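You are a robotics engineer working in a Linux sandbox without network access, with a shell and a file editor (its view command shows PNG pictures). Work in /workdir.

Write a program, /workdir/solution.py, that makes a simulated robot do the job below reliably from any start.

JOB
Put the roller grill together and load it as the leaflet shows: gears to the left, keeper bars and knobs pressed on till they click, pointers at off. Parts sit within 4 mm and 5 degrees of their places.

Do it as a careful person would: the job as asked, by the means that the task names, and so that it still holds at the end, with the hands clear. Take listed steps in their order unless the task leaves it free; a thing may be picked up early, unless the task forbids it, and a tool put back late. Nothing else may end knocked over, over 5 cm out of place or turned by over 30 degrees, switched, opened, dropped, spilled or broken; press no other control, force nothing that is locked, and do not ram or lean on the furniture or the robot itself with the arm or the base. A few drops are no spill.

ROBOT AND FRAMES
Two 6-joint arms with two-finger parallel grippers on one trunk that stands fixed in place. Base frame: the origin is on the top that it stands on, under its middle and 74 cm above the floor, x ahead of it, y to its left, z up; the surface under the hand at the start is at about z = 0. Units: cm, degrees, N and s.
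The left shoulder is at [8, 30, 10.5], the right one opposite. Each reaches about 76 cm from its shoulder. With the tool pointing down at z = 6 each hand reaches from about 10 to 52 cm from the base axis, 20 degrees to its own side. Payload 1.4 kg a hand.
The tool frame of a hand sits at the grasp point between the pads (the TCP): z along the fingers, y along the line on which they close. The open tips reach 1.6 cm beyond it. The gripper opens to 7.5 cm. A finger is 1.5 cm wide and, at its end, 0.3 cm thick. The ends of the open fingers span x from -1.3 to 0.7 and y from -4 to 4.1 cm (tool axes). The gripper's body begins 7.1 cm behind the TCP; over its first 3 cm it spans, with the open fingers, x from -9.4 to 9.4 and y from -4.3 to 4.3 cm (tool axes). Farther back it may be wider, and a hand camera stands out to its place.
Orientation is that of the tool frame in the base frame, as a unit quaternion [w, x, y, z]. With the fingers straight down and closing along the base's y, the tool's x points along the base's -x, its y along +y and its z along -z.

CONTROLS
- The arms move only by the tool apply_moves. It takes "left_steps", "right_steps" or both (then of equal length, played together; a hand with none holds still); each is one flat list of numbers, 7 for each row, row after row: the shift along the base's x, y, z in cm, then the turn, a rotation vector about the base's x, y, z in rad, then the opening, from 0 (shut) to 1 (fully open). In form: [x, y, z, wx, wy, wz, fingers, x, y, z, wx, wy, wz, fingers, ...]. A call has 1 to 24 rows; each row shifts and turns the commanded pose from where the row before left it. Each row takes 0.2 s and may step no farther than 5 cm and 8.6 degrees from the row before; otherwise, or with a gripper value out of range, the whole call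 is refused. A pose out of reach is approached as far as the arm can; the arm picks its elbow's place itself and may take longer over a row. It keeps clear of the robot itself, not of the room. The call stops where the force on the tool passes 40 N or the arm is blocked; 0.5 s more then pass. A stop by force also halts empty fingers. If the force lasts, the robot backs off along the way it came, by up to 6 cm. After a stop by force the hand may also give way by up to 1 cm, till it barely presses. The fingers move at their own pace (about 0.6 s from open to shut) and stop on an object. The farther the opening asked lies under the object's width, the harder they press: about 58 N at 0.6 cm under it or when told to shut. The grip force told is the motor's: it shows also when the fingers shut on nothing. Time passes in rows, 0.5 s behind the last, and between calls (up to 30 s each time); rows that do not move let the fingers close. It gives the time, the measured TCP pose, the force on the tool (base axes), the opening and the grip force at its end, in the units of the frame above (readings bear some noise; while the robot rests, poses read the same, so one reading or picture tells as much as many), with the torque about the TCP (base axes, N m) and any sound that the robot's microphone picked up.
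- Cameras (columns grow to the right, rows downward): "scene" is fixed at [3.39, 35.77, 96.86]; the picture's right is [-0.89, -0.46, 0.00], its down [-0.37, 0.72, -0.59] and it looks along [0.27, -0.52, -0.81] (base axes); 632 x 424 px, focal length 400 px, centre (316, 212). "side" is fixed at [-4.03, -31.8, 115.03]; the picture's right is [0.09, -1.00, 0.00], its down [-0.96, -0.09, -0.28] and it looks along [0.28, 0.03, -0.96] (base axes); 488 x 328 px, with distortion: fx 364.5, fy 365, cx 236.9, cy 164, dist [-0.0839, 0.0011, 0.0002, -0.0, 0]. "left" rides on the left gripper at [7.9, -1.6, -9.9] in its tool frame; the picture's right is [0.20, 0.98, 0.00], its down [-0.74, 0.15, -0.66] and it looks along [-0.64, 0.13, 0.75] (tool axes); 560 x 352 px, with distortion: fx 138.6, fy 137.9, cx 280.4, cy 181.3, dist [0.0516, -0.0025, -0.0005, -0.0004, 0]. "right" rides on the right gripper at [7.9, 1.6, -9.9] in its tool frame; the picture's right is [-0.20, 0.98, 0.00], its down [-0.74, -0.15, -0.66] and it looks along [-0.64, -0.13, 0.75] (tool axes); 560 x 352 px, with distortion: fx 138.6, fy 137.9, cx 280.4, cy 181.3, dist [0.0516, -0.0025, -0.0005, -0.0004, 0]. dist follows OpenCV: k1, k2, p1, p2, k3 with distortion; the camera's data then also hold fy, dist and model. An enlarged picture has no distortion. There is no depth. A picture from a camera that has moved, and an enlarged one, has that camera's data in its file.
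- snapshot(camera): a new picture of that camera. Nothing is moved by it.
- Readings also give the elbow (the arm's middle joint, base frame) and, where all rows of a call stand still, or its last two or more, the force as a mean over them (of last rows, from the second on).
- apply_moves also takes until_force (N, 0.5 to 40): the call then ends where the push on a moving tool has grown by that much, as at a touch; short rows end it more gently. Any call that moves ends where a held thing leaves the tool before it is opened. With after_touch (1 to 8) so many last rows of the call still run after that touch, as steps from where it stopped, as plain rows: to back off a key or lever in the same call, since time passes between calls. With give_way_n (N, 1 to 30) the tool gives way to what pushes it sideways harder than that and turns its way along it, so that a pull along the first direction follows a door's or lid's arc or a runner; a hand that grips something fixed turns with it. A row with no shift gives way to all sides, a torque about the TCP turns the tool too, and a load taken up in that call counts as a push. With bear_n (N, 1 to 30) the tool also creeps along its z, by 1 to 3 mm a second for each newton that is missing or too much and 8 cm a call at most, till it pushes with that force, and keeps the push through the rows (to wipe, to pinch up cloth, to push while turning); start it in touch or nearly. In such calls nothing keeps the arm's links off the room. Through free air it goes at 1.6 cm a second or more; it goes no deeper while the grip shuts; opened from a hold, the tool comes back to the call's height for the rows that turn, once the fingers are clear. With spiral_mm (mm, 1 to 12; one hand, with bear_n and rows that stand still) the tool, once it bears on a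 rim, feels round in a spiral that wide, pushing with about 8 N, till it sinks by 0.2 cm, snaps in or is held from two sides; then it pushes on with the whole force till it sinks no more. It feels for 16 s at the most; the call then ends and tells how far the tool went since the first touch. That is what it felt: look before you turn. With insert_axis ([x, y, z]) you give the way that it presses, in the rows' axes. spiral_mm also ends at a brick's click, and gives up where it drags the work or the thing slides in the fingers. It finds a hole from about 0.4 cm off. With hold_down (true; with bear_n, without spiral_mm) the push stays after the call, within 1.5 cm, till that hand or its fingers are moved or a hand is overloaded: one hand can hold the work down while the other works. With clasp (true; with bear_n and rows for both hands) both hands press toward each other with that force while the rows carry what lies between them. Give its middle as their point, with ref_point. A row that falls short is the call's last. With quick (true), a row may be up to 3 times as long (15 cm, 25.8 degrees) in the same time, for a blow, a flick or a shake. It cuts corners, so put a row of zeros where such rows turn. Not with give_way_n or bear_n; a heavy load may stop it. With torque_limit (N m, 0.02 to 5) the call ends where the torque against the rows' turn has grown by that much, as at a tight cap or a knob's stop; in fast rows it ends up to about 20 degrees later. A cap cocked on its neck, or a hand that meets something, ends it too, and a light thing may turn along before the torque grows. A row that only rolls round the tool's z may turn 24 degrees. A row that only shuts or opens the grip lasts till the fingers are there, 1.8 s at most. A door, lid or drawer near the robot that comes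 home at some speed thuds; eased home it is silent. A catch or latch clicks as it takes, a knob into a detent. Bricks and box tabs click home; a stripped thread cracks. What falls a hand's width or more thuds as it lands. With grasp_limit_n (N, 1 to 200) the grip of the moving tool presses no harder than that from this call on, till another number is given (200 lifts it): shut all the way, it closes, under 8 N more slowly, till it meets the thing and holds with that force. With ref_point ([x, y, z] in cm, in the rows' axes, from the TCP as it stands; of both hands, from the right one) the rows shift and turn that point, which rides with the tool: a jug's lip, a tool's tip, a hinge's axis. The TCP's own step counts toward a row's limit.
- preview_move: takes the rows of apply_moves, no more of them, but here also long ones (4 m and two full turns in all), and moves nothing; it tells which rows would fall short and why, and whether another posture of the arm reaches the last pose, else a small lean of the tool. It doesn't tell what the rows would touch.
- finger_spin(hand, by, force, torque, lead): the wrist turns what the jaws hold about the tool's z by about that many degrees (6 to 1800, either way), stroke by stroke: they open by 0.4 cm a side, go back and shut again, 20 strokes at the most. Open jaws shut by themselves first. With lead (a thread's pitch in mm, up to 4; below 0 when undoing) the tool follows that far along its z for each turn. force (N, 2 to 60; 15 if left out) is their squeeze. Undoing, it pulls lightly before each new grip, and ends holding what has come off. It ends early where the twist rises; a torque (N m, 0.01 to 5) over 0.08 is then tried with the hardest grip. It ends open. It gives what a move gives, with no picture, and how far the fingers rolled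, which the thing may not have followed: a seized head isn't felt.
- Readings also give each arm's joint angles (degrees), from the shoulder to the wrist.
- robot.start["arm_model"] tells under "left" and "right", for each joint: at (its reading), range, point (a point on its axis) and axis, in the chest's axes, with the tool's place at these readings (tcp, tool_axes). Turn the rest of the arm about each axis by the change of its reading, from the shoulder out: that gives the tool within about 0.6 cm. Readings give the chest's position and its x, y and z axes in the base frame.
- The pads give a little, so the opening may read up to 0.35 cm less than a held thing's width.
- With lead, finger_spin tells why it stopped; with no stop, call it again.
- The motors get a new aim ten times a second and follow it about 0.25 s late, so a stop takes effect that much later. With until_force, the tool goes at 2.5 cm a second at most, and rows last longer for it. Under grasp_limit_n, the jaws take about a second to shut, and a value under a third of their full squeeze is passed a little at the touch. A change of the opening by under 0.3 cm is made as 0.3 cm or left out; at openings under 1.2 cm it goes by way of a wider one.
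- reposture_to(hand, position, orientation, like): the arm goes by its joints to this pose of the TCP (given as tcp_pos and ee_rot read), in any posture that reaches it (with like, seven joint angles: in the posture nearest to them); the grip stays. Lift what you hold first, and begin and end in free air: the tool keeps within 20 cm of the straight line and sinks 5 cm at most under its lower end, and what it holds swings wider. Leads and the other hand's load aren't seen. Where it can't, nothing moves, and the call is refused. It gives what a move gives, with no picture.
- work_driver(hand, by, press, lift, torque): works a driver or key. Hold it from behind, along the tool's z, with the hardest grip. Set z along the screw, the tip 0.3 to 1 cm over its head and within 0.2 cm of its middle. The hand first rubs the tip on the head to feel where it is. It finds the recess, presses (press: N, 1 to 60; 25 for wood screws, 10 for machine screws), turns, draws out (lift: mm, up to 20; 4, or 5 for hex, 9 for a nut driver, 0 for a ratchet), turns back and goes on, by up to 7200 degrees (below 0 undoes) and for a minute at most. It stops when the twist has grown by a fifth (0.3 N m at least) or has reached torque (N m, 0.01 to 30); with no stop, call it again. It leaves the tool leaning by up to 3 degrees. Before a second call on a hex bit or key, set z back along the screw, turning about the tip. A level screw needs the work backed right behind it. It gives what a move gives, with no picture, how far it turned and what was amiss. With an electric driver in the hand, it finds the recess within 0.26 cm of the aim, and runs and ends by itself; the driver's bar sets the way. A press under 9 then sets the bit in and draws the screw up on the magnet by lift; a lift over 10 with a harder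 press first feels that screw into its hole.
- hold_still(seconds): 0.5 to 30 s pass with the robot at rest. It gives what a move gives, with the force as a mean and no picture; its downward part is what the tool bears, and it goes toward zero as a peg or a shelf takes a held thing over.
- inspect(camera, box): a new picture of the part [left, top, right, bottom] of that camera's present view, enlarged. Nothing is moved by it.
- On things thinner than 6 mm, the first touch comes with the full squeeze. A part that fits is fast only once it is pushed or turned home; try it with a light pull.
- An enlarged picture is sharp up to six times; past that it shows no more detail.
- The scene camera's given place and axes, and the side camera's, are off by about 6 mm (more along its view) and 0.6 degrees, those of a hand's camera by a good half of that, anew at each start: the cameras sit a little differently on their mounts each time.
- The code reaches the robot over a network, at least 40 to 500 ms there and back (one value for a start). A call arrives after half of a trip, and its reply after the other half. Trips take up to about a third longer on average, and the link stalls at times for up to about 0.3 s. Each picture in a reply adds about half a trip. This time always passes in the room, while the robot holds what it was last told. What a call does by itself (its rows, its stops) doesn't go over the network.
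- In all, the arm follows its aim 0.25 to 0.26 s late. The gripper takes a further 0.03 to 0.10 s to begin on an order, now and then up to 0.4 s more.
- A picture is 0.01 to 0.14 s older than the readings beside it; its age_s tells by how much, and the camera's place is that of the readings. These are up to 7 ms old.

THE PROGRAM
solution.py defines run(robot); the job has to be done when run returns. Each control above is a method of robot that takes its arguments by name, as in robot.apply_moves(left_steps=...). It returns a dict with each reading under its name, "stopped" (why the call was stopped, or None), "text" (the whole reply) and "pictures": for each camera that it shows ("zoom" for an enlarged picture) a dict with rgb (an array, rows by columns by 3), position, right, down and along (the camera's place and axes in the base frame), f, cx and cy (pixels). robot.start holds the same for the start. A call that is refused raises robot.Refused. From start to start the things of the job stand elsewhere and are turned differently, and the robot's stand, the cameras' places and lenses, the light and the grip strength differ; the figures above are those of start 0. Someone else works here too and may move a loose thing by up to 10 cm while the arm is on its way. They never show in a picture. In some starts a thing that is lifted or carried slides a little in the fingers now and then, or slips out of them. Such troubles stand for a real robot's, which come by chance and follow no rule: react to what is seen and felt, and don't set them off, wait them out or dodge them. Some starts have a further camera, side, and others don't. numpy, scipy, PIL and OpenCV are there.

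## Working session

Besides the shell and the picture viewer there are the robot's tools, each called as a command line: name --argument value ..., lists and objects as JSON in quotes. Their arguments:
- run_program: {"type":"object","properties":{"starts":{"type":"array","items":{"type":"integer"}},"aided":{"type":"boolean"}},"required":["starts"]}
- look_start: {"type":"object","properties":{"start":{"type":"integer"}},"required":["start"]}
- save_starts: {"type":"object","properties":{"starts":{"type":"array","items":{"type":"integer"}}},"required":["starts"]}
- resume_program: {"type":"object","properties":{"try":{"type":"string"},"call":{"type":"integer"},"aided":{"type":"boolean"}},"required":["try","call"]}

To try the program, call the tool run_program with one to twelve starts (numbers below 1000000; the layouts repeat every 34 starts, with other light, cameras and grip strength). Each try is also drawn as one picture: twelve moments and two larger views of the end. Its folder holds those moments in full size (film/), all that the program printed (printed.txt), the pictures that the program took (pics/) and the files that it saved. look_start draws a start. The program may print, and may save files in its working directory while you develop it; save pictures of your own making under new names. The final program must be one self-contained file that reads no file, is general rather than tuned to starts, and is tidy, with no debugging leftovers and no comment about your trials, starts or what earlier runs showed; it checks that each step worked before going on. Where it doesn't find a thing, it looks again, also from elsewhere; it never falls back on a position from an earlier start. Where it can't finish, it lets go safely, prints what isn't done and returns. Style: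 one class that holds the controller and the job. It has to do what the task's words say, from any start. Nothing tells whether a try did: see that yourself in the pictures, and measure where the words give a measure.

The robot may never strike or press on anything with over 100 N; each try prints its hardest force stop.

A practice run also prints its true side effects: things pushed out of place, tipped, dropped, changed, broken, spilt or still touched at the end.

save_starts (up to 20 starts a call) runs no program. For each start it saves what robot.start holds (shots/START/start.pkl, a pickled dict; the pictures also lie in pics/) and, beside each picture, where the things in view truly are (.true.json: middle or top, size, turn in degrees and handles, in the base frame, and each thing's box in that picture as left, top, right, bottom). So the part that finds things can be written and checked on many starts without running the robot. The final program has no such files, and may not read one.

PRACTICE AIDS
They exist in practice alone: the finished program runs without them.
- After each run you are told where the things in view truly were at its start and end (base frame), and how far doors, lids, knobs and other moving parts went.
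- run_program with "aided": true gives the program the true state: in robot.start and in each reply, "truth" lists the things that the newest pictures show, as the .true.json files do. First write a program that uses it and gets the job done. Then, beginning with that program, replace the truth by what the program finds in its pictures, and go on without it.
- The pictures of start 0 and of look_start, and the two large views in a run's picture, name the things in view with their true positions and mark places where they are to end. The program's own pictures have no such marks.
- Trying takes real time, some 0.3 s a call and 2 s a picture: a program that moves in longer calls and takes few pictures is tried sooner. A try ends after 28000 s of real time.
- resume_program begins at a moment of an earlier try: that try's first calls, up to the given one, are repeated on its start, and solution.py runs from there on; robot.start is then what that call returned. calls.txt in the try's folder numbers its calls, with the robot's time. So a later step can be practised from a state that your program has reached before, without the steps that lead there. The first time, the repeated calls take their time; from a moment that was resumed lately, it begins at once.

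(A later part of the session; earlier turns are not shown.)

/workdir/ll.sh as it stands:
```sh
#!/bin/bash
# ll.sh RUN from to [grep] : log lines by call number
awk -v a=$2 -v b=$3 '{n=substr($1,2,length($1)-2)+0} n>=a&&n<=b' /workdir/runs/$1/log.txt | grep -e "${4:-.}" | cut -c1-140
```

run_program --starts '[414,415,416,417,418,420,421,422,423,424,431,439]'

```text
start 414: the program ran to its end; ended at 972 s after 676 calls; force stops 0; side effects: none; picture: runs/054_start414/film.png
truly, at the start (base frame, cm): roller grill middle [39.6, -10.5, 5.6], turned -89.0 degrees; drip pan middle [31.6, -36.8, 1.2], turned -90.0 degrees; steel roller middle [8.0, 11.9, 1.4], turned 171.0 degrees; steel roller middle [23.1, 19.1, 2.7], turned -93.0 degrees; steel roller middle [27.9, 18.9, 2.7], turned -93.0 degrees; steel roller middle [32.7, 18.7, 2.7], turned -93.0 degrees; steel roller middle [37.5, 18.4, 2.7], turned -93.0 degrees; bratwurst middle [50.9, -33.2, 2.1], turned 10.0 degrees; bratwurst middle [51.7, -37.5, 2.1], turned 10.0 degrees; bratwurst middle [65.9, -46.8, 1.1], turned -60.0 degrees; bratwurst middle [45.0, -59.4, 1.1], turned 121.0 degrees; keeper bar middle [32.5, -49.8, 0.7], turned -90.0 degrees; dial knob middle [51.1, 18.4, 1.0], turned -73.0 degrees; keeper bar middle [26.9, -57.6, 0.7], turned -85.0 degrees; dial knob middle [56.6, 24.6, 1.0], turned -56.0 degrees; roller rest middle [27.9, 18.9, 1.4], turned -93.0 degrees
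truly, at the end (base frame, cm): roller grill middle [39.6, -10.5, 5.6], turned -89.0 degrees; drip pan middle [38.9, -14.4, 2.4], turned -89.0 degrees; steel roller middle [46.9, -14.4, 7.8], turned -89.0 degrees; steel roller middle [43.3, -14.2, 7.8], turned -89.0 degrees; steel roller middle [39.6, -14.2, 7.8], turned -89.0 degrees; steel roller middle [36.0, -14.5, 7.8], turned -89.0 degrees; steel roller middle [32.4, -14.4, 7.8], turned -89.0 degrees; bratwurst middle [41.4, -14.2, 9.3], turned 91.0 degrees; bratwurst middle [45.1, -14.3, 9.3], turned 91.0 degrees; bratwurst middle [34.2, -14.3, 9.4], turned 91.0 degrees; bratwurst middle [37.8, -14.3, 9.3], turned -89.0 degrees; keeper bar middle [39.5, -4.0, 10.7], turned -89.0 degrees; dial knob middle [44.8, 0.6, 11.0], turned -89.0 degrees; keeper bar middle [39.8, -24.6, 10.7], turned -89.0 degrees; dial knob middle [35.2, 0.4, 11.0], turned -90.0 degrees; sausage board middle [52.1, -39.7, 1.1], turned 10.0 degrees

start 415: the program ran to its end; ended at 1406 s after 893 calls; force stops 0; side effects: none; picture: runs/054_start415/film.png
truly, at the start (base frame, cm): roller grill middle [35.2, 2.3, 5.6], turned -91.0 degrees; drip pan middle [25.2, -26.8, 1.2], turned -90.0 degrees; steel roller middle [19.0, 37.1, 2.7], turned -114.0 degrees; steel roller middle [23.4, 35.2, 2.7], turned -114.0 degrees; steel roller middle [27.8, 33.3, 2.7], turned -114.0 degrees; steel roller middle [32.2, 31.3, 2.7], turned -114.0 degrees; steel roller middle [36.6, 29.4, 2.7], turned -114.0 degrees; bratwurst middle [46.6, -25.3, 2.1], turned -3.0 degrees; bratwurst middle [51.1, -43.5, 1.4], turned -31.0 degrees; bratwurst middle [46.1, -34.1, 2.1], turned -3.0 degrees; bratwurst middle [59.7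, -28.6, 1.1], turned -93.0 degrees; keeper bar middle [27.5, -39.8, 0.7], turned -90.0 degrees; dial knob middle [54.5, 31.4, 1.0], turned -99.0 degrees; keeper bar middle [28.7, -51.1, 0.7], turned 142.0 degrees; dial knob middle [60.4, 39.9, 1.0], turned 69.0 degrees; sausage board middle [46.2, -31.9, 1.1], turned -3.0 degrees
truly, at the end (base frame, cm): roller grill middle [35.2, 2.3, 5.6], turned -91.0 degrees; drip pan middle [34.3, -1.6, 2.4], turned -91.0 degrees; steel roller middle [31.5, -1.4, 7.8], turned -91.0 degrees; steel roller middle [35.1, -1.4, 7.8], turned -91.0 degrees; steel roller middle [38.7, -1.6, 7.8], turned -91.0 degrees; steel roller middle [42.3, -1.5, 7.8], turned -91.0 degrees; steel roller middle [27.9, -1.4, 7.8], turned -91.0 degrees; bratwurst middle [36.9, -1.6, 9.3], turned 89.0 degrees; bratwurst middle [33.3, -1.4, 9.4], turned 89.0 degrees; bratwurst middle [40.5, -1.8, 9.4], turned 89.0 degrees; bratwurst middle [29.7, -1.4, 9.3], turned -91.0 degrees; keeper bar middle [34.9, -11.8, 10.7], turned -91.0 degrees; dial knob middle [40.8, 13.2, 11.0], turned -91.0 degrees; keeper bar middle [35.3, 8.8, 10.7], turned -91.0 degrees; dial knob middle [31.2, 13.4, 11.0], turned -91.0 degrees; roller rest middle [27.8, 33.3, 1.4], turned -114.0 degrees

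start 416: the program ran to its end; ended at 1000 s after 704 calls; force stops 0; side effects: none; picture: runs/054_start416/film.png
truly, at the start (base frame, cm): roller grill middle [29.4, -5.8, 5.6], turned 172.0 degrees; drip pan middle [21.9, -33.1, 1.2], turned -178.0 degrees; steel roller middle [19.5, 21.2, 2.7], turned -94.0 degrees; steel roller middle [24.3, 20.8, 2.7], turned -94.0 degrees; steel roller middle [29.1, 20.5, 2.7], turned -94.0 degrees; steel roller middle [33.9, 20.2, 2.7], turned -94.0 degrees; steel roller middle [38.6, 19.8, 2.7], turned -94.0 degrees; bratwurst middle [64.4, -27.5, 1.1], turned -8.0 degrees; bratwurst middle [53.7, -39.5, 2.1], turned -2.0 degrees; bratwurst middle [58.6, -59.0, 1.1], turned -175.0 degrees; bratwurst middle [53.4, -48.3, 2.1], turned -2.0 degrees; keeper bar middle [17.3, -47.2, 0.7], turned 90.0 degrees; dial knob middle [52.1, 29.4, 1.0], turned 39.0 degrees; keeper bar middle [30.3, -58.5, 0.7], turned -114.0 degrees; dial knob middle [59.7, 25.4, 1.0], turned 81.0 degrees; roller rest middle [29.1, 20.5, 1.4], turned -94.0 degrees
truly, at the end (base frame, cm): roller grill middle [29.4, -5.8, 5.6], turned 172.0 degrees; drip pan middle [25.7, -4.3, 2.4], turned 172.0 degrees; steel roller middle [26.7, 1.9, 7.8], turned 172.0 degrees; steel roller middle [26.2, -1.7, 7.8], turned 172.0 degrees; steel roller middle [24.7, -12.4, 7.8], turned 172.0 degrees; steel roller middle [25.7, -5.2, 7.8], turned 172.0 degrees; steel roller middle [25.2, -8.8, 7.8], turned 172.0 degrees; bratwurst middle [26.4, 0.1, 9.4], turned -8.0 degrees; bratwurst middle [24.9, -10.6, 9.3], turned -8.0 degrees; bratwurst middle [25.7, -3.4, 9.4], turned 172.0 degrees; bratwurst middle [25.4, -7.0, 9.3], turned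 -8.0 degrees; keeper bar middle [15.5, -3.7, 10.7], turned 171.0 degrees; dial knob middle [39.5, -12.7, 11.0], turned 172.0 degrees; keeper bar middle [35.8, -6.7, 10.7], turned -8.0 degrees; dial knob middle [40.9, -3.2, 11.0], turned 173.0 degrees; roller rest middle [29.1, 20.5, 1.4], turned -94.0 degrees

start 417: the program ran to its end; ended at 2626 s after 1120 calls; force stops 0; side effects: none; picture: runs/054_start417/film.png
truly, at the start (base frame, cm): roller grill middle [34.6, -3.8, 5.6], turned -98.0 degrees; drip pan middle [29.7, -32.3, 1.2], turned -89.0 degrees; steel roller middle [15.0, 29.6, 1.4], turned -98.0 degrees; steel roller middle [28.2, 25.9, 2.7], turned -94.0 degrees; steel roller middle [33.0, 25.5, 2.7], turned -94.0 degrees; steel roller middle [37.8, 25.2, 2.7], turned -94.0 degrees; steel roller middle [42.5, 24.8, 2.7], turned -94.0 degrees; bratwurst middle [49.4, -28.7, 2.1], turned 9.0 degrees; bratwurst middle [50.6, -55.3, 1.1], turned 165.0 degrees; bratwurst middle [50.7, -37.4, 2.1], turned 9.0 degrees; bratwurst middle [54.9, -48.4, 1.1], turned -153.0 degrees; keeper bar middle [29.5, -46.2, 0.7], turned -84.0 degrees; dial knob middle [54.1, 31.8, 1.0], turned -117.0 degrees; keeper bar middle [8.5, -52.6, 0.7], turned 54.0 degrees; dial knob middle [60.7, 38.3, 1.0], turned -22.0 degrees; roller rest middle [33.0, 25.5, 1.4], turned -94.0 degrees
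truly, at the end (base frame, cm): roller grill middle [34.6, -3.8, 5.6], turned -98.0 degrees; drip pan middle [33.2, -7.5, 2.4], turned -98.0 degrees; steel roller middle [30.5, -7.1, 7.8], turned -98.0 degrees; steel roller middle [37.6, -8.1, 7.8], turned -98.0 degrees; steel roller middle [41.2, -8.7, 7.8], turned -98.0 degrees; steel roller middle [26.9, -6.7, 7.8], turned -98.0 degrees; steel roller middle [34.0, -7.7, 7.8], turned -98.0 degrees; bratwurst middle [35.8, -7.8, 9.3], turned 82.0 degrees; bratwurst middle [32.2, -7.6, 9.4], turned -98.0 degrees; bratwurst middle [39.4, -8.3, 9.4], turned 82.0 degrees; bratwurst middle [28.7, -7.0, 9.3], turned -98.0 degrees; keeper bar middle [35.5, 2.7, 10.7], turned -98.0 degrees; dial knob middle [41.4, 6.4, 11.0], turned -98.0 degrees; keeper bar middle [32.6, -17.7, 10.7], turned 82.0 degrees; dial knob middle [31.9, 7.7, 11.0], turned -98.0 degrees; sausage board middle [50.4, -35.3, 1.1], turned 8.0 degrees

start 418: the program ran to its end; ended at 2642 s after 1049 calls; force stops 0; side effects: grill roller on the floor; picture: runs/054_start418/film.png
truly, at the start (base frame, cm): roller grill middle [35.5, 1.4, 5.6], turned -98.0 degrees; drip pan middle [29.0, -25.8, 1.2], turned -90.0 degrees; steel roller middle [19.5, 20.2, 1.4], turned 88.0 degrees; steel roller middle [32.3, 32.3, 2.7], turned -94.0 degrees; steel roller middle [37.1, 32.0, 2.7], turned -94.0 degrees; steel roller middle [41.9, 31.6, 2.7], turned -94.0 degrees; steel roller middle [46.6, 31.2, 2.7], turned -94.0 degrees; bratwurst middle [55.3, -21.6, 2.1], turned -5.0 degrees; bratwurst middle [38.6, -47.8, 1.1], turned -91.0 degrees; bratwurst middle [54.4, -30.4, 2.1], turned -5.0 degrees; bratwurst middle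 [55.8, -47.1, 1.1], turned -160.0 degrees; keeper bar middle [32.4, -38.4, 0.7], turned -91.0 degrees; dial knob middle [56.7, 29.0, 1.0], turned 92.0 degrees; keeper bar middle [22.8, -45.9, 0.7], turned 82.0 degrees; dial knob middle [60.4, 36.0, 1.0], turned -179.0 degrees; roller rest middle [37.1, 32.0, 1.4], turned -94.0 degrees
truly, at the end (base frame, cm): roller grill middle [35.5, 1.4, 5.6], turned -98.0 degrees; drip pan middle [34.2, -2.4, 2.4], turned -98.0 degrees; steel roller middle [36.0, 76.8, -72.6], turned -131.0 degrees; steel roller middle [38.6, -3.0, 7.8], turned -98.0 degrees; steel roller middle [42.2, -3.2, 7.8], turned -98.0 degrees; steel roller middle [31.4, -1.9, 7.8], turned -98.0 degrees; steel roller middle [35.0, -2.4, 7.8], turned -98.0 degrees; bratwurst middle [55.3, -21.6, 2.1], turned -5.0 degrees; bratwurst middle [38.6, -47.8, 1.1], turned -91.0 degrees; bratwurst middle [54.4, -30.4, 2.1], turned -5.0 degrees; bratwurst middle [55.8, -47.1, 1.1], turned -160.0 degrees; keeper bar middle [32.4, -38.4, 0.7], turned -91.0 degrees; dial knob middle [56.7, 29.0, 1.0], turned 92.0 degrees; keeper bar middle [22.8, -45.9, 0.7], turned 82.0 degrees; dial knob middle [60.4, 36.0, 1.0], turned -179.0 degrees; roller rest middle [37.0, 32.0, 1.4], turned -94.0 degrees
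Stopped: it can't be found. Not in place: 1 x roller, 2 x keeper bar, 2 x knob, 4 x bratwurst.

start 420: the program ran to its end; ended at 1382 s after 896 calls; force stops 0; side effects: none; picture: runs/054_start420/film.png
truly, at the start (base frame, cm): roller grill middle [35.0, -3.9, 5.6], turned -94.0 degrees; drip pan middle [32.7, -33.1, 1.2], turned 89.0 degrees; steel roller middle [18.8, 31.4, 1.4], turned 72.0 degrees; steel roller middle [27.8, 27.4, 2.7], turned -104.0 degrees; steel roller middle [32.4, 26.3, 2.7], turned -104.0 degrees; steel roller middle [37.1, 25.2, 2.7], turned -104.0 degrees; steel roller middle [41.8, 24.0, 2.7], turned -104.0 degrees; bratwurst middle [55.7, -27.9, 2.1], turned 1.0 degrees; bratwurst middle [52.4, -50.3, 1.1], turned 11.0 degrees; bratwurst middle [55.9, -36.7, 2.1], turned 1.0 degrees; bratwurst middle [56.0, -41.1, 2.1], turned 1.0 degrees; keeper bar middle [30.1, -46.5, 0.7], turned -89.0 degrees; dial knob middle [52.4, 25.8, 1.0], turned 159.0 degrees; keeper bar middle [30.3, -55.6, 0.7], turned -72.0 degrees; dial knob middle [64.0, 29.6, 1.0], turned 35.0 degrees; roller rest middle [32.4, 26.3, 1.4], turned -104.0 degrees
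truly, at the end (base frame, cm): roller grill middle [35.0, -3.9, 5.6], turned -94.0 degrees; drip pan middle [33.9, -7.7, 2.4], turned -94.0 degrees; steel roller middle [31.1, -7.7, 7.8], turned -94.0 degrees; steel roller middle [34.7, -7.9, 7.8], turned -94.0 degrees; steel roller middle [38.3, -8.2, 7.8], turned -94.0 degrees; steel roller middle [41.9, -8.4, 7.8], turned -94.0 degrees; steel roller middle [27.5, -7.3, 7.8], turned -94.0 degrees; bratwurst middle [29.3, -7.5, 9.3], turned 86.0 degrees; bratwurst middle [36.5, -8.0, 9.4], turned 86.0 degrees; bratwurst middle [40.1, -8.2, 9.3], turned 86.0 degrees; bratwurst middle [32.9, -7.6, 9.3], turned 86.0 degrees; keeper bar middle [35.4, 2.5, 10.7], turned -94.0 degrees; dial knob middle [41.1, 6.7, 11.0], turned -94.0 degrees; keeper bar middle [34.0, -18.0, 10.7], turned -94.0 degrees; dial knob middle [31.5, 7.3, 11.0], turned -94.0 degrees; roller rest middle [32.4, 26.3, 1.4], turned -104.0 degrees

start 421: the program ran to its end; ended at 1188 s after 733 calls; force stops 0; side effects: none; picture: runs/054_start421/film.png
truly, at the start (base frame, cm): roller grill middle [36.7, -10.2, 5.6], turned -90.0 degrees; drip pan middle [32.8, -37.0, 1.2], turned -91.0 degrees; steel roller middle [21.4, 23.7, 2.7], turned -91.0 degrees; steel roller middle [26.2, 23.6, 2.7], turned -91.0 degrees; steel roller middle [31.0, 23.5, 2.7], turned -91.0 degrees; steel roller middle [35.8, 23.5, 2.7], turned -91.0 degrees; steel roller middle [40.6, 23.4, 2.7], turned -91.0 degrees; bratwurst middle [52.5, -33.9, 2.1], turned 0.0 degrees; bratwurst middle [52.5, -38.3, 2.1], turned 0.0 degrees; bratwurst middle [52.5, -42.7, 2.1], turned 0.0 degrees; bratwurst middle [60.1, -57.5, 1.1], turned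 -16.0 degrees; keeper bar middle [20.8, -49.6, 0.7], turned -92.0 degrees; dial knob middle [63.4, 26.9, 1.0], turned 140.0 degrees; keeper bar middle [18.3, -55.9, 0.7], turned 83.0 degrees; dial knob middle [47.5, 38.4, 1.0], turned -106.0 degrees; roller rest middle [31.0, 23.5, 1.4], turned -91.0 degrees
truly, at the end (base frame, cm): roller grill middle [36.7, -10.2, 5.6], turned -90.0 degrees; drip pan middle [35.8, -14.0, 2.4], turned -90.0 degrees; steel roller middle [43.9, -14.1, 7.8], turned -90.0 degrees; steel roller middle [40.3, -14.0, 7.8], turned -90.0 degrees; steel roller middle [36.6, -13.9, 7.8], turned -90.0 degrees; steel roller middle [33.0, -13.9, 7.8], turned -90.0 degrees; steel roller middle [29.4, -14.1, 7.8], turned -90.0 degrees; bratwurst middle [42.1, -14.0, 9.3], turned 90.0 degrees; bratwurst middle [38.4, -13.9, 9.3], turned 90.0 degrees; bratwurst middle [34.8, -14.0, 9.4], turned 90.0 degrees; bratwurst middle [31.2, -13.9, 9.4], turned 90.0 degrees; keeper bar middle [36.7, -3.7, 10.7], turned -91.0 degrees; dial knob middle [32.5, 0.8, 11.0], turned -90.0 degrees; keeper bar middle [36.5, -24.3, 10.7], turned 89.0 degrees; dial knob middle [42.1, 0.8, 11.0], turned -91.0 degrees; roller rest middle [30.8, 23.5, 1.4], turned -91.0 degrees

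start 422: the program ran to its end; ended at 2174 s after 1116 calls; force stops 0; side effects: none; picture: runs/054_start422/film.png
truly, at the start (base frame, cm): roller grill middle [38.4, 22.6, 5.6], turned -91.0 degrees; drip pan middle [19.6, -6.1, 1.2], turned 89.0 degrees; steel roller middle [18.8, 46.1, 1.4], turned -113.0 degrees; steel roller middle [31.4, 53.5, 2.7], turned -94.0 degrees; steel roller middle [36.2, 53.2, 2.7], turned -94.0 degrees; steel roller middle [41.0, 52.8, 2.7], turned -94.0 degrees; steel roller middle [45.8, 52.5, 2.7], turned -94.0 degrees; bratwurst middle [37.8, -2.4, 1.1], turned 75.0 degrees; bratwurst middle [52.5, -8.3, 2.1], turned 0.0 degrees; bratwurst middle [33.1, -25.5, 1.1], turned 164.0 degrees; bratwurst middle [54.7, -24.6, 1.1], turned 160.0 degrees; keeper bar middle [32.5, -19.8, 0.7], turned -90.0 degrees; dial knob middle [56.9, 47.6, 1.0], turned 150.0 degrees; keeper bar middle [25.4, -35.0, 0.7], turned 102.0 degrees; dial knob middle [61.3, 54.8, 1.0], turned -56.0 degrees; roller rest middle [36.2, 53.2, 1.4], turned -94.0 degrees
truly, at the end (base frame, cm): roller grill middle [38.4, 22.6, 5.6], turned -91.0 degrees; drip pan middle [37.4, 18.5, 2.4], turned -91.0 degrees; steel roller middle [45.6, 18.6, 7.8], turned -91.0 degrees; steel roller middle [42.0, 18.8, 7.8], turned -91.0 degrees; steel roller middle [38.4, 18.8, 7.8], turned -91.0 degrees; steel roller middle [31.1, 19.1, 7.8], turned -91.0 degrees; steel roller middle [34.8, 19.1, 7.8], turned -91.0 degrees; bratwurst middle [43.8, 18.7, 9.3], turned -91.0 degrees; bratwurst middle [40.2, 19.1, 9.4], turned -91.0 degrees; bratwurst middle [33.0, 18.7, 9.3], turned -91.0 degrees; bratwurst middle [36.6, 18.8, 9.3], turned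 -91.0 degrees; keeper bar middle [38.5, 29.1, 10.7], turned 89.0 degrees; dial knob middle [34.4, 33.7, 11.0], turned -88.0 degrees; keeper bar middle [38.3, 8.5, 10.7], turned -91.0 degrees; dial knob middle [44.0, 33.6, 11.0], turned -90.0 degrees; roller rest middle [36.1, 53.2, 1.4], turned -94.0 degrees

start 423: the program ran to its end; ended at 1725 s after 1091 calls; force stops 0; side effects: none; picture: runs/054_start423/film.png
truly, at the start (base frame, cm): roller grill middle [37.6, -20.4, 5.6], turned -87.0 degrees; drip pan middle [31.6, -46.8, 1.2], turned -90.0 degrees; steel roller middle [19.0, 12.6, 2.7], turned -89.0 degrees; steel roller middle [23.8, 12.7, 2.7], turned -89.0 degrees; steel roller middle [28.6, 12.7, 2.7], turned -89.0 degrees; steel roller middle [33.4, 12.8, 2.7], turned -89.0 degrees; steel roller middle [38.2, 12.9, 2.7], turned -89.0 degrees; bratwurst middle [52.9, -42.8, 2.1], turned 26.0 degrees; bratwurst middle [54.9, -46.7, 2.1], turned 26.0 degrees; bratwurst middle [25.4, -73.5, 1.1], turned -22.0 degrees; bratwurst middle [54.1, -63.8, 1.1], turned 161.0 degrees; keeper bar middle [32.5, -59.8, 0.7], turned -90.0 degrees; dial knob middle [47.4, 18.5, 1.0], turned -58.0 degrees; keeper bar middle [27.4, -64.5, 0.7], turned -97.0 degrees; dial knob middle [60.3, 19.0, 1.0], turned 140.0 degrees; roller rest middle [28.6, 12.7, 1.4], turned -89.0 degrees
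truly, at the end (base frame, cm): roller grill middle [37.6, -20.4, 5.6], turned -87.0 degrees; drip pan middle [36.8, -24.1, 2.4], turned -88.0 degrees; steel roller middle [45.0, -23.8, 7.8], turned -87.0 degrees; steel roller middle [41.4, -23.8, 7.8], turned -87.0 degrees; steel roller middle [37.8, -24.0, 7.8], turned -87.0 degrees; steel roller middle [34.2, -24.1, 7.8], turned -87.0 degrees; steel roller middle [30.6, -24.4, 7.8], turned -87.0 degrees; bratwurst middle [39.6, -24.1, 9.4], turned 93.0 degrees; bratwurst middle [36.0, -24.3, 9.4], turned 93.0 degrees; bratwurst middle [43.2, -24.0, 9.3], turned 93.0 degrees; bratwurst middle [32.4, -24.4, 9.3], turned -87.0 degrees; keeper bar middle [37.3, -13.9, 10.7], turned -88.0 degrees; dial knob middle [32.9, -9.6, 11.0], turned -89.0 degrees; keeper bar middle [38.3, -34.4, 10.7], turned -88.0 degrees; dial knob middle [42.5, -9.1, 11.0], turned -87.0 degrees; sausage board middle [55.8, -48.3, 1.1], turned 26.0 degrees

start 424: the program ran to its end; ended at 1408 s after 804 calls; force stops 0; side effects: none; picture: runs/054_start424/film.png
truly, at the start (base frame, cm): roller grill middle [36.7, 0.6, 5.6], turned -84.0 degrees; drip pan middle [28.8, -27.1, 1.2], turned -92.0 degrees; steel roller middle [17.7, 24.3, 1.4], turned 93.0 degrees; steel roller middle [30.3, 30.1, 2.7], turned -84.0 degrees; steel roller middle [35.0, 30.6, 2.7], turned -84.0 degrees; steel roller middle [39.8, 31.2, 2.7], turned -84.0 degrees; steel roller middle [44.6, 31.7, 2.7], turned -84.0 degrees; bratwurst middle [50.9, -22.5, 2.1], turned 3.0 degrees; bratwurst middle [51.2, -26.9, 2.1], turned 3.0 degrees; bratwurst middle [51.4, -31.3, 2.1], turned 3.0 degrees; bratwurst middle [53.0, -47.6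, 1.1], turned 140.0 degrees; keeper bar middle [28.9, -41.4, 0.7], turned -86.0 degrees; dial knob middle [54.6, 28.7, 1.0], turned -90.0 degrees; keeper bar middle [32.8, -47.8, 0.7], turned 77.0 degrees; dial knob middle [56.9, 36.0, 1.0], turned 87.0 degrees; roller rest middle [35.0, 30.6, 1.4], turned -84.0 degrees
truly, at the end (base frame, cm): roller grill middle [36.7, 0.6, 5.6], turned -84.0 degrees; drip pan middle [36.3, -3.3, 2.4], turned -85.0 degrees; steel roller middle [29.9, -4.0, 7.8], turned -84.0 degrees; steel roller middle [44.3, -2.7, 7.8], turned -84.0 degrees; steel roller middle [40.6, -3.1, 7.8], turned -84.0 degrees; steel roller middle [37.1, -3.2, 7.8], turned -84.0 degrees; steel roller middle [33.4, -3.5, 7.8], turned -84.0 degrees; bratwurst middle [42.4, -3.0, 9.3], turned 96.0 degrees; bratwurst middle [38.8, -3.1, 9.4], turned 96.0 degrees; bratwurst middle [35.3, -3.7, 9.3], turned 96.0 degrees; bratwurst middle [31.7, -3.8, 9.4], turned -84.0 degrees; keeper bar middle [38.0, -13.5, 10.7], turned -85.0 degrees; dial knob middle [40.9, 12.0, 11.0], turned -86.0 degrees; keeper bar middle [36.0, 7.0, 10.7], turned 95.0 degrees; dial knob middle [31.4, 11.1, 11.0], turned -82.0 degrees; roller rest middle [35.1, 30.7, 1.4], turned -84.0 degrees

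start 431: the program ran to its end; ended at 1242 s after 825 calls; force stops 0; side effects: none; picture: runs/054_start431/film.png
truly, at the start (base frame, cm): roller grill middle [31.8, -9.3, 5.6], turned -84.0 degrees; drip pan middle [27.7, -36.8, 1.2], turned -90.0 degrees; steel roller middle [18.8, 22.6, 1.4], turned -94.0 degrees; steel roller middle [30.7, 23.9, 2.7], turned -92.0 degrees; steel roller middle [35.5, 23.7, 2.7], turned -92.0 degrees; steel roller middle [40.3, 23.6, 2.7], turned -92.0 degrees; steel roller middle [45.1, 23.4, 2.7], turned -92.0 degrees; bratwurst middle [59.8, -32.8, 2.1], turned -2.0 degrees; bratwurst middle [59.6, -37.2, 2.1], turned -2.0 degrees; bratwurst middle [47.2, -59.2, 1.1], turned 159.0 degrees; bratwurst middle [59.3, -46.0, 2.1], turned -2.0 degrees; keeper bar middle [32.3, -49.0, 0.7], turned -90.0 degrees; dial knob middle [54.9, 23.3, 1.0], turned 158.0 degrees; keeper bar middle [26.7, -54.2, 0.7], turned 83.0 degrees; dial knob middle [51.6, 34.1, 1.0], turned 102.0 degrees; roller rest middle [35.5, 23.7, 1.4], turned -92.0 degrees
truly, at the end (base frame, cm): roller grill middle [31.8, -9.3, 5.6], turned -84.0 degrees; drip pan middle [31.5, -13.3, 2.4], turned -84.0 degrees; steel roller middle [39.4, -12.2, 7.8], turned -84.0 degrees; steel roller middle [32.2, -13.1, 7.8], turned -84.0 degrees; steel roller middle [25.0, -13.8, 7.8], turned -84.0 degrees; steel roller middle [28.7, -13.4, 7.8], turned -84.0 degrees; steel roller middle [35.8, -12.6, 7.8], turned -84.0 degrees; bratwurst middle [26.8, -13.4, 9.3], turned 96.0 degrees; bratwurst middle [34.0, -12.8, 9.3], turned 96.0 degrees; bratwurst middle [37.6, -12.6, 9.4], turned -84.0 degrees; bratwurst middle [30.4, -13.1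, 9.4], turned 96.0 degrees; keeper bar middle [33.3, -23.3, 10.7], turned -84.0 degrees; dial knob middle [26.4, 1.1, 11.0], turned -84.0 degrees; keeper bar middle [31.1, -2.9, 10.7], turned 96.0 degrees; dial knob middle [36.0, 2.2, 11.0], turned -84.0 degrees; roller rest middle [35.5, 23.7, 1.4], turned -92.0 degrees

start 439: the program ran to its end; ended at 1992 s after 1113 calls; force stops 0; side effects: none; picture: runs/054_start439/film.png
truly, at the start (base frame, cm): roller grill middle [33.7, 21.3, 5.6], turned -87.0 degrees; drip pan middle [24.3, -7.1, 1.2], turned 86.0 degrees; steel roller middle [6.7, 45.6, 1.4], turned -37.0 degrees; steel roller middle [22.5, 49.4, 2.7], turned -80.0 degrees; steel roller middle [27.2, 50.3, 2.7], turned -80.0 degrees; steel roller middle [32.0, 51.1, 2.7], turned -80.0 degrees; steel roller middle [36.7, 52.0, 2.7], turned -80.0 degrees; bratwurst middle [52.6, -3.0, 2.1], turned -1.0 degrees; bratwurst middle [55.3, -27.4, 1.1], turned -151.0 degrees; bratwurst middle [52.5, -11.8, 2.1], turned -1.0 degrees; bratwurst middle [63.7, -5.2, 1.1], turned 98.0 degrees; keeper bar middle [31.1, -21.2, 0.7], turned -88.0 degrees; dial knob middle [62.6, 55.3, 1.0], turned -179.0 degrees; keeper bar middle [33.2, -30.8, 0.7], turned -61.0 degrees; dial knob middle [60.3, 61.3, 1.0], turned 127.0 degrees; roller rest middle [27.2, 50.3, 1.4], turned -80.0 degrees
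truly, at the end (base frame, cm): roller grill middle [33.7, 21.3, 5.6], turned -87.0 degrees; drip pan middle [33.1, 17.5, 2.4], turned -86.0 degrees; steel roller middle [26.7, 17.1, 7.8], turned -87.0 degrees; steel roller middle [41.1, 17.9, 7.8], turned -87.0 degrees; steel roller middle [37.5, 17.7, 7.8], turned -86.0 degrees; steel roller middle [34.0, 17.5, 7.8], turned -87.0 degrees; steel roller middle [30.3, 17.3, 7.8], turned -87.0 degrees; bratwurst middle [39.3, 18.0, 9.3], turned -86.0 degrees; bratwurst middle [35.7, 17.7, 9.4], turned 94.0 degrees; bratwurst middle [32.2, 17.4, 9.4], turned -87.0 degrees; bratwurst middle [28.5, 17.3, 9.3], turned 93.0 degrees; keeper bar middle [33.3, 27.8, 10.7], turned -87.0 degrees; dial knob middle [28.8, 32.0, 11.0], turned -87.0 degrees; keeper bar middle [34.5, 7.2, 10.7], turned -87.0 degrees; dial knob middle [38.4, 32.6, 11.0], turned -87.0 degrees; roller rest middle [27.0, 50.3, 1.4], turned -80.0 degrees
```

```bash
cd /workdir; for d in runs/054_*; do echo "== $d"; grep -h "SETBACK\|STOP\|GIVEUP\|NOTALL\|REVIEW " $d/log.txt | sed 's/; the commanded.*//; s/ drive drive send//' | cut -c1-130 | head -12; done
```

```text
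== runs/054_start414
== runs/054_start415
[437] SETBACK in bring : it can't be found @ fetch approach plan plan
[520] REVIEW roller
== runs/054_start416
[88] SETBACK in bring : the drip pan isn't where it was seen @ fetch grasp sight_loose sight_loose
[150] REVIEW drip pan
== runs/054_start417
[427] SETBACK in bring : it can't be found @ fetch approach plan plan
[490] SETBACK in bring : it can't be found @ fetch approach plan plan
[580] REVIEW roller
[631] SETBACK in bring : it can't be found @ fetch approach plan plan
[692] SETBACK in bring : it can't be found @ fetch approach plan plan
[751] SETBACK in bring : it can't be found @ fetch approach plan plan
== runs/054_start418
[375] SETBACK in bring : it can't be found @ fetch approach plan plan
[445] SETBACK in mount : the roller doesn't go into its place @ mount centre
[449] STOP stopped in row 11 (left hand): the held thing left the tool
[451] SETBACK in look_from_above : the roller slipped out of the fingers @ park travel
[451] SETBACK in bring : the roller slipped out of the fingers @ find_grill find_grill look_near look_from_above park travel
[510] SETBACK in bring : it can't be found @ fetch approach plan plan
[564] SETBACK in bring : the roller isn't where it was seen @ fetch approach sight_loose sight_loose
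[640] SETBACK in bring : it can't be found @ fetch approach plan plan
[725] SETBACK in bring : it can't be found @ fetch approach plan plan
[800] SETBACK in bring : it can't be found @ fetch approach plan plan
[879] SETBACK in bring : it can't be found @ fetch approach plan plan
[968] SETBACK in bring : it can't be found @ fetch approach plan plan
== runs/054_start420
[386] SETBACK in bring : it can't be found @ fetch approach plan plan
[464] REVIEW roller
[714] SETBACK in bring : the knob doesn't sit in its place @ confirm
== runs/054_start421
== runs/054_start422
[208] SETBACK in bring : the drip pan doesn't sit in its place @ confirm
[337] SETBACK in bring : the drip pan doesn't sit in its place @ confirm
[449] REVIEW drip pan
[610] SETBACK in bring : it can't be found @ fetch approach plan plan
[663] REVIEW roller
[750] SETBACK in bring : the keeper bar isn't where it was seen @ fetch grasp sight_loose sight_loose
[830] SETBACK in mount : the keeper bar didn't click @ mount press
== runs/054_start423
[151] STOP stopped in row 11 (right hand): the held thing left the tool
[153] SETBACK in mount : the drip pan slipped out of the fingers @ mount present hover travel
[157] SETBACK in bring : the drip pan slipped out of the fingers @ 
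[316] REVIEW drip pan
[336] SETBACK in confirm : the drip pan doesn't sit in its place @ 
[347] STOP stopped in row 10 (right hand): the held thing left the tool
[349] SETBACK in bring : the drip pan slipped out of the fingers @ fetch lift
[438] REVIEW drip pan
[682] SETBACK in mount : the keeper bar didn't click @ mount press
== runs/054_start424
[92] SETBACK in bring : the drip pan isn't where it was seen @ fetch approach sight_loose sight_loose
[193] REVIEW drip pan
== runs/054_start431
[299] SETBACK in bring : it can't be found @ fetch approach plan plan
[451] REVIEW roller
== runs/054_start439
[217] NOTALLOWED
[256] NOTALLOWED
[291] NOTALLOWED
[330] NOTALLOWED
[373] NOTALLOWED
[378] NOTALLOWED
[385] NOTALLOWED
[390] NOTALLOWED
[755] SETBACK in mount : the grill isn't where it was seen @ mount present sight_seat sight_seat sight_grill
[823] SETBACK in bring : the bratwurst doesn't sit in its place @ confirm
[910] SETBACK in mount : the grill isn't where it was seen @ mount present sight_seat sight_seat sight_grill
[963] SETBACK in mount : the grill isn't where it was seen @ mount present sight_seat sight_seat sight_grill
```

View /workdir/runs/054_start418/film.png

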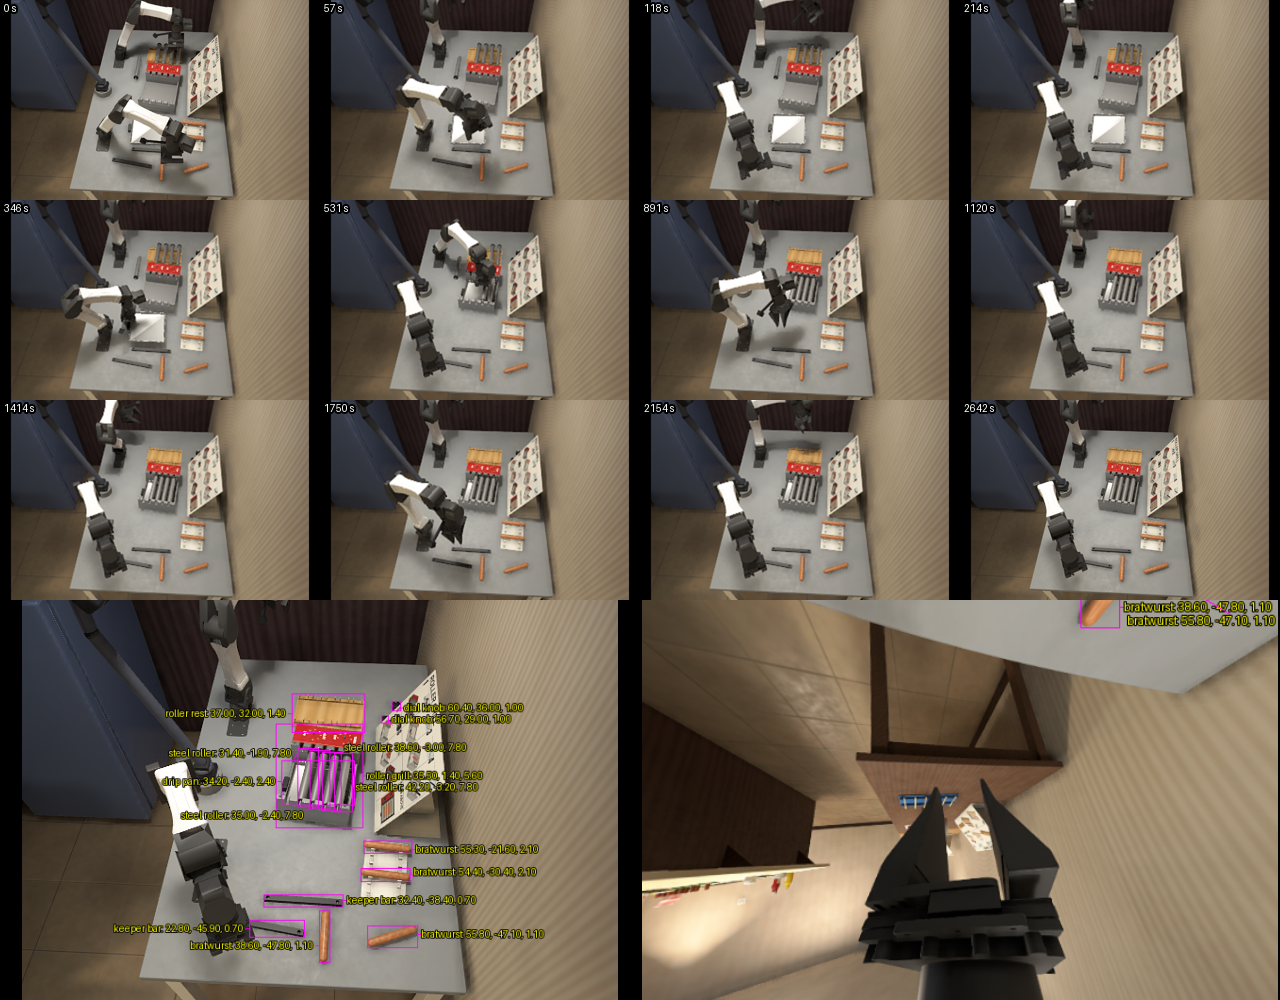

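```bash
cd /workdir; for s in 415 417 418 420 422 431; do echo "== $s"; grep "survey\|astray\|PLAN roller\|SETBACK" runs/054_start$s/log.txt | sed 's/missing//; s/, //g; s/survey //; s/PLAN roller/P/; s/SETBACK.*/SETBACK/; s/^\[[0-9]*\] //; s/ -\?0\] /]/' | head -32 | tr '\n' ';' | cut -c1-1000; echo; done
```

```text
== 415
v17 [22 -36] [0502310];v18 [52 -36] [0502010];v19 [52 34] [0300010];v20 [22 34] [0100000];v21 [16 12] [0100000];v22 [16 -40] [0100000];v23 [16 -12] [0100000];v24 [48 -24] [0100000];v25 [16 52] [0100000];v26 [24 24] [0100000];v27 [40 48] [0100000];v28 [56 -48] [0100000];v29 [56 32] [0100000];v30 [20 -28] [0100000];P left 3.28 [32.3 31.1 2.7 -115];P left 3.91 [27.9 33.4 2.9 -115];P right 4.54 [23.6 35.4 2.6 -115];P right 4.59 [23.7 35.4 3.3 -114];P left 4.96 [19.4 37.4 3.4 -114] relay [17 -14.2 1.4 126];P left 4.96 [19.2 36.9 2.6 -115] relay [17 -14.2 1.4 125];P right 0.65 [17 -14.2 1.5 125];P right 0.72 [16.7 -13.9 1.5 126];SETBACK;v93 [17 -14] [0100000];astray v96 [17 -14 0];v97 [24 36] [0100000];v98 [24 -40] [0100000];v99 [56 -20] [0100000];v100 [52 44] [0000000];P left 1.79 [36.9 29.2 2.5 -115];

== 417
v17 [22 -42] [0512210];v18 [52 -42] [0512010];v19 [52 28] [0510010];v20 [22 28] [0410010];v21 [16 12] [0410010];v22 [20 -24] [0410010];v23 [16 48] [0410010];v24 [16 -48] [0400010];v25 [52 48] [0300010];v26 [52 -24] [0300010];v27 [24 24] [0200000];v28 [12 -8] [0200000];v29 [52 16] [0200000];v30 [28 48] [0100000];P left 1.84 [32.1 25.6 2.2 -95];P left 1.85 [32.3 25.8 2.8 -96];P left 1.39 [27.6 26.4 2.9 -95];P left 0.92 [41.6 25 1.9 -95];P left 0.96 [42 25.1 2.9 -95];P left 11.04 [14.2 30.1 1.6 -98] relay [11 11.4 1.4 -18];P left 11.87 [13.8 29.5 1.4 81] relay [14 -0.6 1.4 -99];P right 0.15 [14.2 -0.8 1.9 -98];P right 4.46 [13.9 -0.8 1.9 82] relay [20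 -32.6 1.4 -118];P right 0.18 [20.2 -32.6 1.8 -118];SETBACK;v92 [20 -33] [0110000];astray v95 [20 -33 0];v96 [52 -44] [0110000];v97 [52 24] [0110000];v98 [16 12] [0110000];v99 [52 -28] [0110000];v100 [24 44] [0110000];

== 418
v17 [22 -37] [1502311];v18 [52 -37] [1502010];v19 [52 33] [1200000];v20 [22 33] [1100000];v21 [16 8] [1100000];v22 [20 -20] [0100000];v23 [16 48] [0100000];v24 [44 48] [0100000];v25 [48 -24] [0100000];v26 [32 28] [0100000];v27 [16 -44] [0100000];v28 [12 0] [0100000];v29 [48 -44] [0100000];v30 [24 -28] [0100000];P left 1.45 [37.1 31.8 2.1 -94];P left 0.89 [32.3 32.1 2.4 -95];P left 0.74 [46.6 31.1 2.2 -95];P left 0.68 [42.1 31.5 3.2 -94];SETBACK;v82 [42 32] [0100000];astray v85 [42 32 0];v86 [16 12] [0000000];P left 2.23 [19.6 19.5 1.6 87];SETBACK;SETBACK;SETBACK;v98 [31 52] [0100000];astray v101 [31 52 0];v102 [24 -40] [0100000];v103 [52 -32] [0100000];v104 [52 44] [0100000];v105 [16 48] [0100000];

== 420
v17 [22 -42] [1502411];v18 [52 -42] [0502010];v19 [52 28] [0400000];v20 [22 28] [0100000];v21 [16 -12] [0100000];v22 [16 -44] [0100000];v23 [20 40] [0100000];v24 [52 -28] [0100000];v25 [20 16] [0100000];v26 [24 -28] [0100000];v27 [40 40] [0100000];v28 [16 48] [0100000];v29 [12 4] [0100000];v30 [48 -48] [0100000];P left 2.40 [38.8 24.8 2.4 -104];P left 2.41 [38.4 25.2 2.9 -104];P left 2.20 [33.8 26.5 3 -103];P left 1.38 [29.1 27.5 3 -103];P left 1.94 [20.2 31.3 2 71];SETBACK;v81 [20 31] [0100000];astray v84 [20 31 0];v85 [44 24] [0000000];P left 0.99 [43.1 23.9 3 -104];SETBACK;v157 [65 30] [0000000];

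== 422
v17 [22 -15] [0512211];v18 [52 -15] [0512010];v19 [52 55] [0310000];v20 [22 55] [0210000];v21 [16 8] [0210000];v22 [16 40] [0210000];v23 [36 64] [0110000];v24 [24 -28] [0100000];v25 [52 -24] [0100000];v26 [16 20] [0100000];v27 [52 4] [0100000];v28 [56 44] [0100000];v29 [8 64] [0100000];v30 [16 -8] [0100000];SETBACK;v50 [20 -6] [0100000];v51 [32 64] [0100000];v52 [52 -20] [0100000];v53 [16 16] [0100000];v54 [52 64] [0100000];v55 [16 44] [0100000];v56 [24 -20] [0100000];SETBACK;v78 [38 19] [0100000];v79 [16 64] [0100000];v80 [40 -8] [0100000];v81 [52 48] [0100000];v82 [16 -12] [0100000];v83 [36 -24] [0100000];v84 [20 28] [0100000];P left 0.45 [18.5 46.4 1.9 -112];P left 0.55 [31 54 3.2 -92];

== 431
v17 [22 -48] [0502311];v18 [52 -48] [0502010];v19 [52 22] [0500010];v20 [22 22] [0300010];v21 [24 32] [0400010];v22 [48 -32] [0400010];v23 [12 -16] [0400010];v24 [12 -56] [0400010];v25 [52 36] [0300000];v26 [16 8] [0300000];v27 [48 -56] [0300000];v28 [24 -32] [0300000];v29 [16 40] [0300000];v30 [48 4] [0300000];P right 1.47 [18.1 22.5 1.8 -95];P left 1.59 [44.8 23.2 1.6 -91];P left 1.59 [44.3 23.2 2.4 -93];SETBACK;v68 [44 23] [0200000];astray v71 [44 23][29.86 24.09 2.93 1.5 1.5 -92.6]0.78 [39.81 23.56 2.72 0.3 0.3 -92.9]0.75 [34.63 23.96 2.65 -0 -0 -93.1]0.73;P left 1.37 [29.9 24.1 2.9 -93];P left 1.18 [39.8 23.6 2.7 -93];P left 1.01 [34.9 24 2.7 -93];
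```

```bash
cd /workdir; ./ll.sh 054_start418 395 452 | sed 's/ lag \[[^]]*\]//; s/time: .*//' | grep -v "grill 0\|survey" | cut -c1-130
```

```text
[398] FOUND knob[56.8 28.4 1.1 94]0.82 knob[60.6 35.4 1 170]0.81 roll[19.6 19.5 1.6 87]0.78 keep[31.9 -39.1 0.8 88]0.84 brat[54.9 
[398] PLAN roller left 2.23 [19.6 19.5 1.6 87]
[402]  v87 first [0.78] [0.18 -0.24 0.16 -0 0.1 0.2]
[403]   steer 1/0.4 [-0.1 0.1 0.02 -0.4 -0.2 0.1] z 6.03 F [-0 -0 2]
[404]  v88 roller 0.79/0.83 [-0.04 0.17 -0.1 0.1 -0.1 0.1]
[405]   steer 1/0.2 [0.04 0.05 0.04 -0.1 -0 0.2] z 4.19 F [1 2 2]
[406]   steer 1/0.3 [0.02 0.02 -0.06 -0 0 0.2] z 3.14 F [0 1 2] q [-18 -25 58 55 -9 -106]
[408]   steer 2/0.15 [-0.02 0.05 0.02 -1.2 -0.2 -0.2] z 2.45 F [2 1 -1]
[409]   fingers 0.00 -> 2.51 59.20
[411]  v89 roller 0.82/0.58 [-0.12 -0.06 -0.17 -0.1 0.9 -0.8]
[411] MOUNT
[415]  v90 roller 0.79/0.59 [0.01 -0.04 0 -0.1 0.3 -0.6]
[415]  v90 roller 0.79/0.59 [0.01 -0.07 0.05 -0.1 0.2 -0.7]
[415]  seat [-0.29 -0.39 8.31 0 -5.1 0.6]
[418]   steer 3/0.25 [0.1 0.13 0.02 1 0 0.1] z 13.74 F [0 1 -3]
[419]  v91 roller 0.69/0.59 [0 0.03 -0.02 0.1 -0.4 -0.2]
[419]  v91 roller 0.70/0.58 [-0 0.08 -0.09 0.1 -0.3 -0.1]
[419]  seat [0.13 0.21 4.98 0 -0.4 0.8]
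[421]   steer 2/0.13 [-0.02 -0.04 -0.1 0.2 1 0.3] z 13.28 F [0 4 -4] q [-66 26 -16 78 23 30]
[424]   steer 3/0.09 [-0.04 0.01 -0.09 0.2 -0.4 0.1] z 12.82 F [1 -4 -0]
[425]  v92 roller 0.73/0.59 [0 0 -0.04 0 -0 -0.3]
[425]  v92 roller 0.72/0.59 [-0.01 0.08 -0.17 0 0.3 -0]
[425]  seat [0.03 -0.11 3.98 0 -0.3 -0.5]
[426]   steer 1/0.09 [-0.03 0.01 -0.07 0.6 -0.4 0] z 12.91 F [1 -3 -1]
[427]  v93 roller 0.69/0.59 [-0 -0.01 -0.04 0 0.2 -0.3]
[427]  v93 roller 0.72/0.62 [-0.05 0.19 -0.35 0.1 1.7 0.7]
[427]  seat [-0 -0.01 4.03 0 -0.3 -0.1]
[429]   steer 2/0.13 [0 0.02 0.1 0.5 0.5 0] z 12.37 F [-1 0 -1] q [-66 26 -13 75 22 30]
[431]   steer 2/0.13 [0.08 0.04 -0.01 -0.1 1.3 0.2] z 11.62 F [0 -2 -1] q [-66 27 -13 75 22 29]
[433]   steer 2/0.13 [-0.03 -0.05 -0.34 0 0.3 -0.1] z 10.58 F [2 -3 -1] q [-66 26 -9 71 22 30]
[434]   steer 1/0.13 [-0.04 0 0.18 0.2 0.3 0] z 10.43 F [0 -0 1]
[436]   steer 2/0.13 [0.01 -0.03 -0.14 -0.4 1.4 0.1] z 9.47 F [-1 0 0] q [-66 27 -8 70 22 30]
[438]   steer 2/0.15 [-0.18 -0.09 -0.07 -0 0.6 -0.1] z 8.84 F [-2 -1 7] q [-66 26 -5 67 22 30]
[439]  v94 roller 0.62/0.49 [0.02 0.02 0.01 0 0.1 0]
[439]  v94 roller 0.67/0.53 [0.02 -0.29 0.94 0 2.4 1.2]
[439]  seat [-0.21 -0.35 0.94 0 2.6 1.4]
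[441]   steer 2/0.12 [-0.22 -0.28 0.07 0.3 0.6 0.3] z 8.84 F [-4 1 4] q [-65 24 -2 64 21 31]
[442]  v95 roller 0.71/0.49 [0.03 -0.01 0.08 -0 0 0.2]
[442]  v95 roller 0.74/0.50 [0.03 -0.1 0.23 0 -0.1 -0]
[442]  seat [-0.23 -0.37 1.03 0 0.6 0.1]
[444]   steer 2/0.12 [-0.19 -0.35 -0 0.3 0.5 0.1] z 8.84 F [-5 1 5] q [-65 24 -2 64 21 31]
[445]  v96 roller 0.73/0.49 [-0 -0.01 0.06 -0 -0 0.1]
[445]  v96 roller 0.74/0.50 [-0 -0.08 0.18 0 -0.2 -0]
[445]  seat [-0.22 -0.43 1.1 0 0.4 -0.2]
[445] SETBACK in mount : the roller doesn't go into its place @ mount centre
[449] STOP stopped in row 11 (left hand): the held thing left the tool; the commanded pose is now the measured one
[449] TEXT heard: thud
[450] TEXT heard: thud
[450] SETTLE [-0.1 0 0 0 0 0] 
[451] SETTLE [0 0 0 0 0 0] 
[451] SETBACK in look_from_above : the roller slipped out of the fingers @ park travel drive drive send
[451] SETBACK in bring : the roller slipped out of the fingers @ find_grill find_grill look_near look_from_above park travel drive
[452]   fingers 1.00 -> 1.01 0.10
```

```bash
cd /workdir; python sv2.py 2 1.1 054_start418:93,94,95,96; cat sv2.py | head -30
```

```text
# sv2.py cols zoom run:id ...
exec(open('/workdir/load.py').read())
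import functools
shots=functools.cache(shots); z=float(sys.argv[2]); ims=[]; labs=[]
for a in sys.argv[3:]:
  r,k=a.split(':'); S=shots('*'+r if '_' in r else sorted(glob.glob(f'/workdir/runs/*_start{r}'))[-1].split('/')[-1])
  for i in k.split(','):
    s=S[int(i)] if i[0]!='c' else [s for s in S if s['call']==int(i[1:])][0]
    v=view_of(s); im=cv2.resize(np.ascontiguousarray((v.colours-25).astype(np.uint8)[:,:,::-1]),None,fx=z,fy=z,interpolation=cv2.INTER_CUBIC if z>=1 else cv2.INTER_AREA); lab=f'{r}:{i}'
    for f in {f['name']:f for f in s['fits']}.values():
        sh=KINDS[f['name']]
        if f['name']=='grill': sh=joined(sh,[(KINDS[n],seat) for n,_,seat in s['things'] if seat is not None and n!='drip pan'])
        overlay(v,sh,f['pose'],[(KINDS[n],p,g) for n,p,g in f['screens'] if n],im,(0,255,0) if f['name']=='grill' else (255,255,0),z); lab+=f" {f['name'][:4]} {f['score']:.2f}"
    ims.append(im); labs.append(lab)
montage(ims,'/workdir/m.png',int(sys.argv[1]),1,labs)
```

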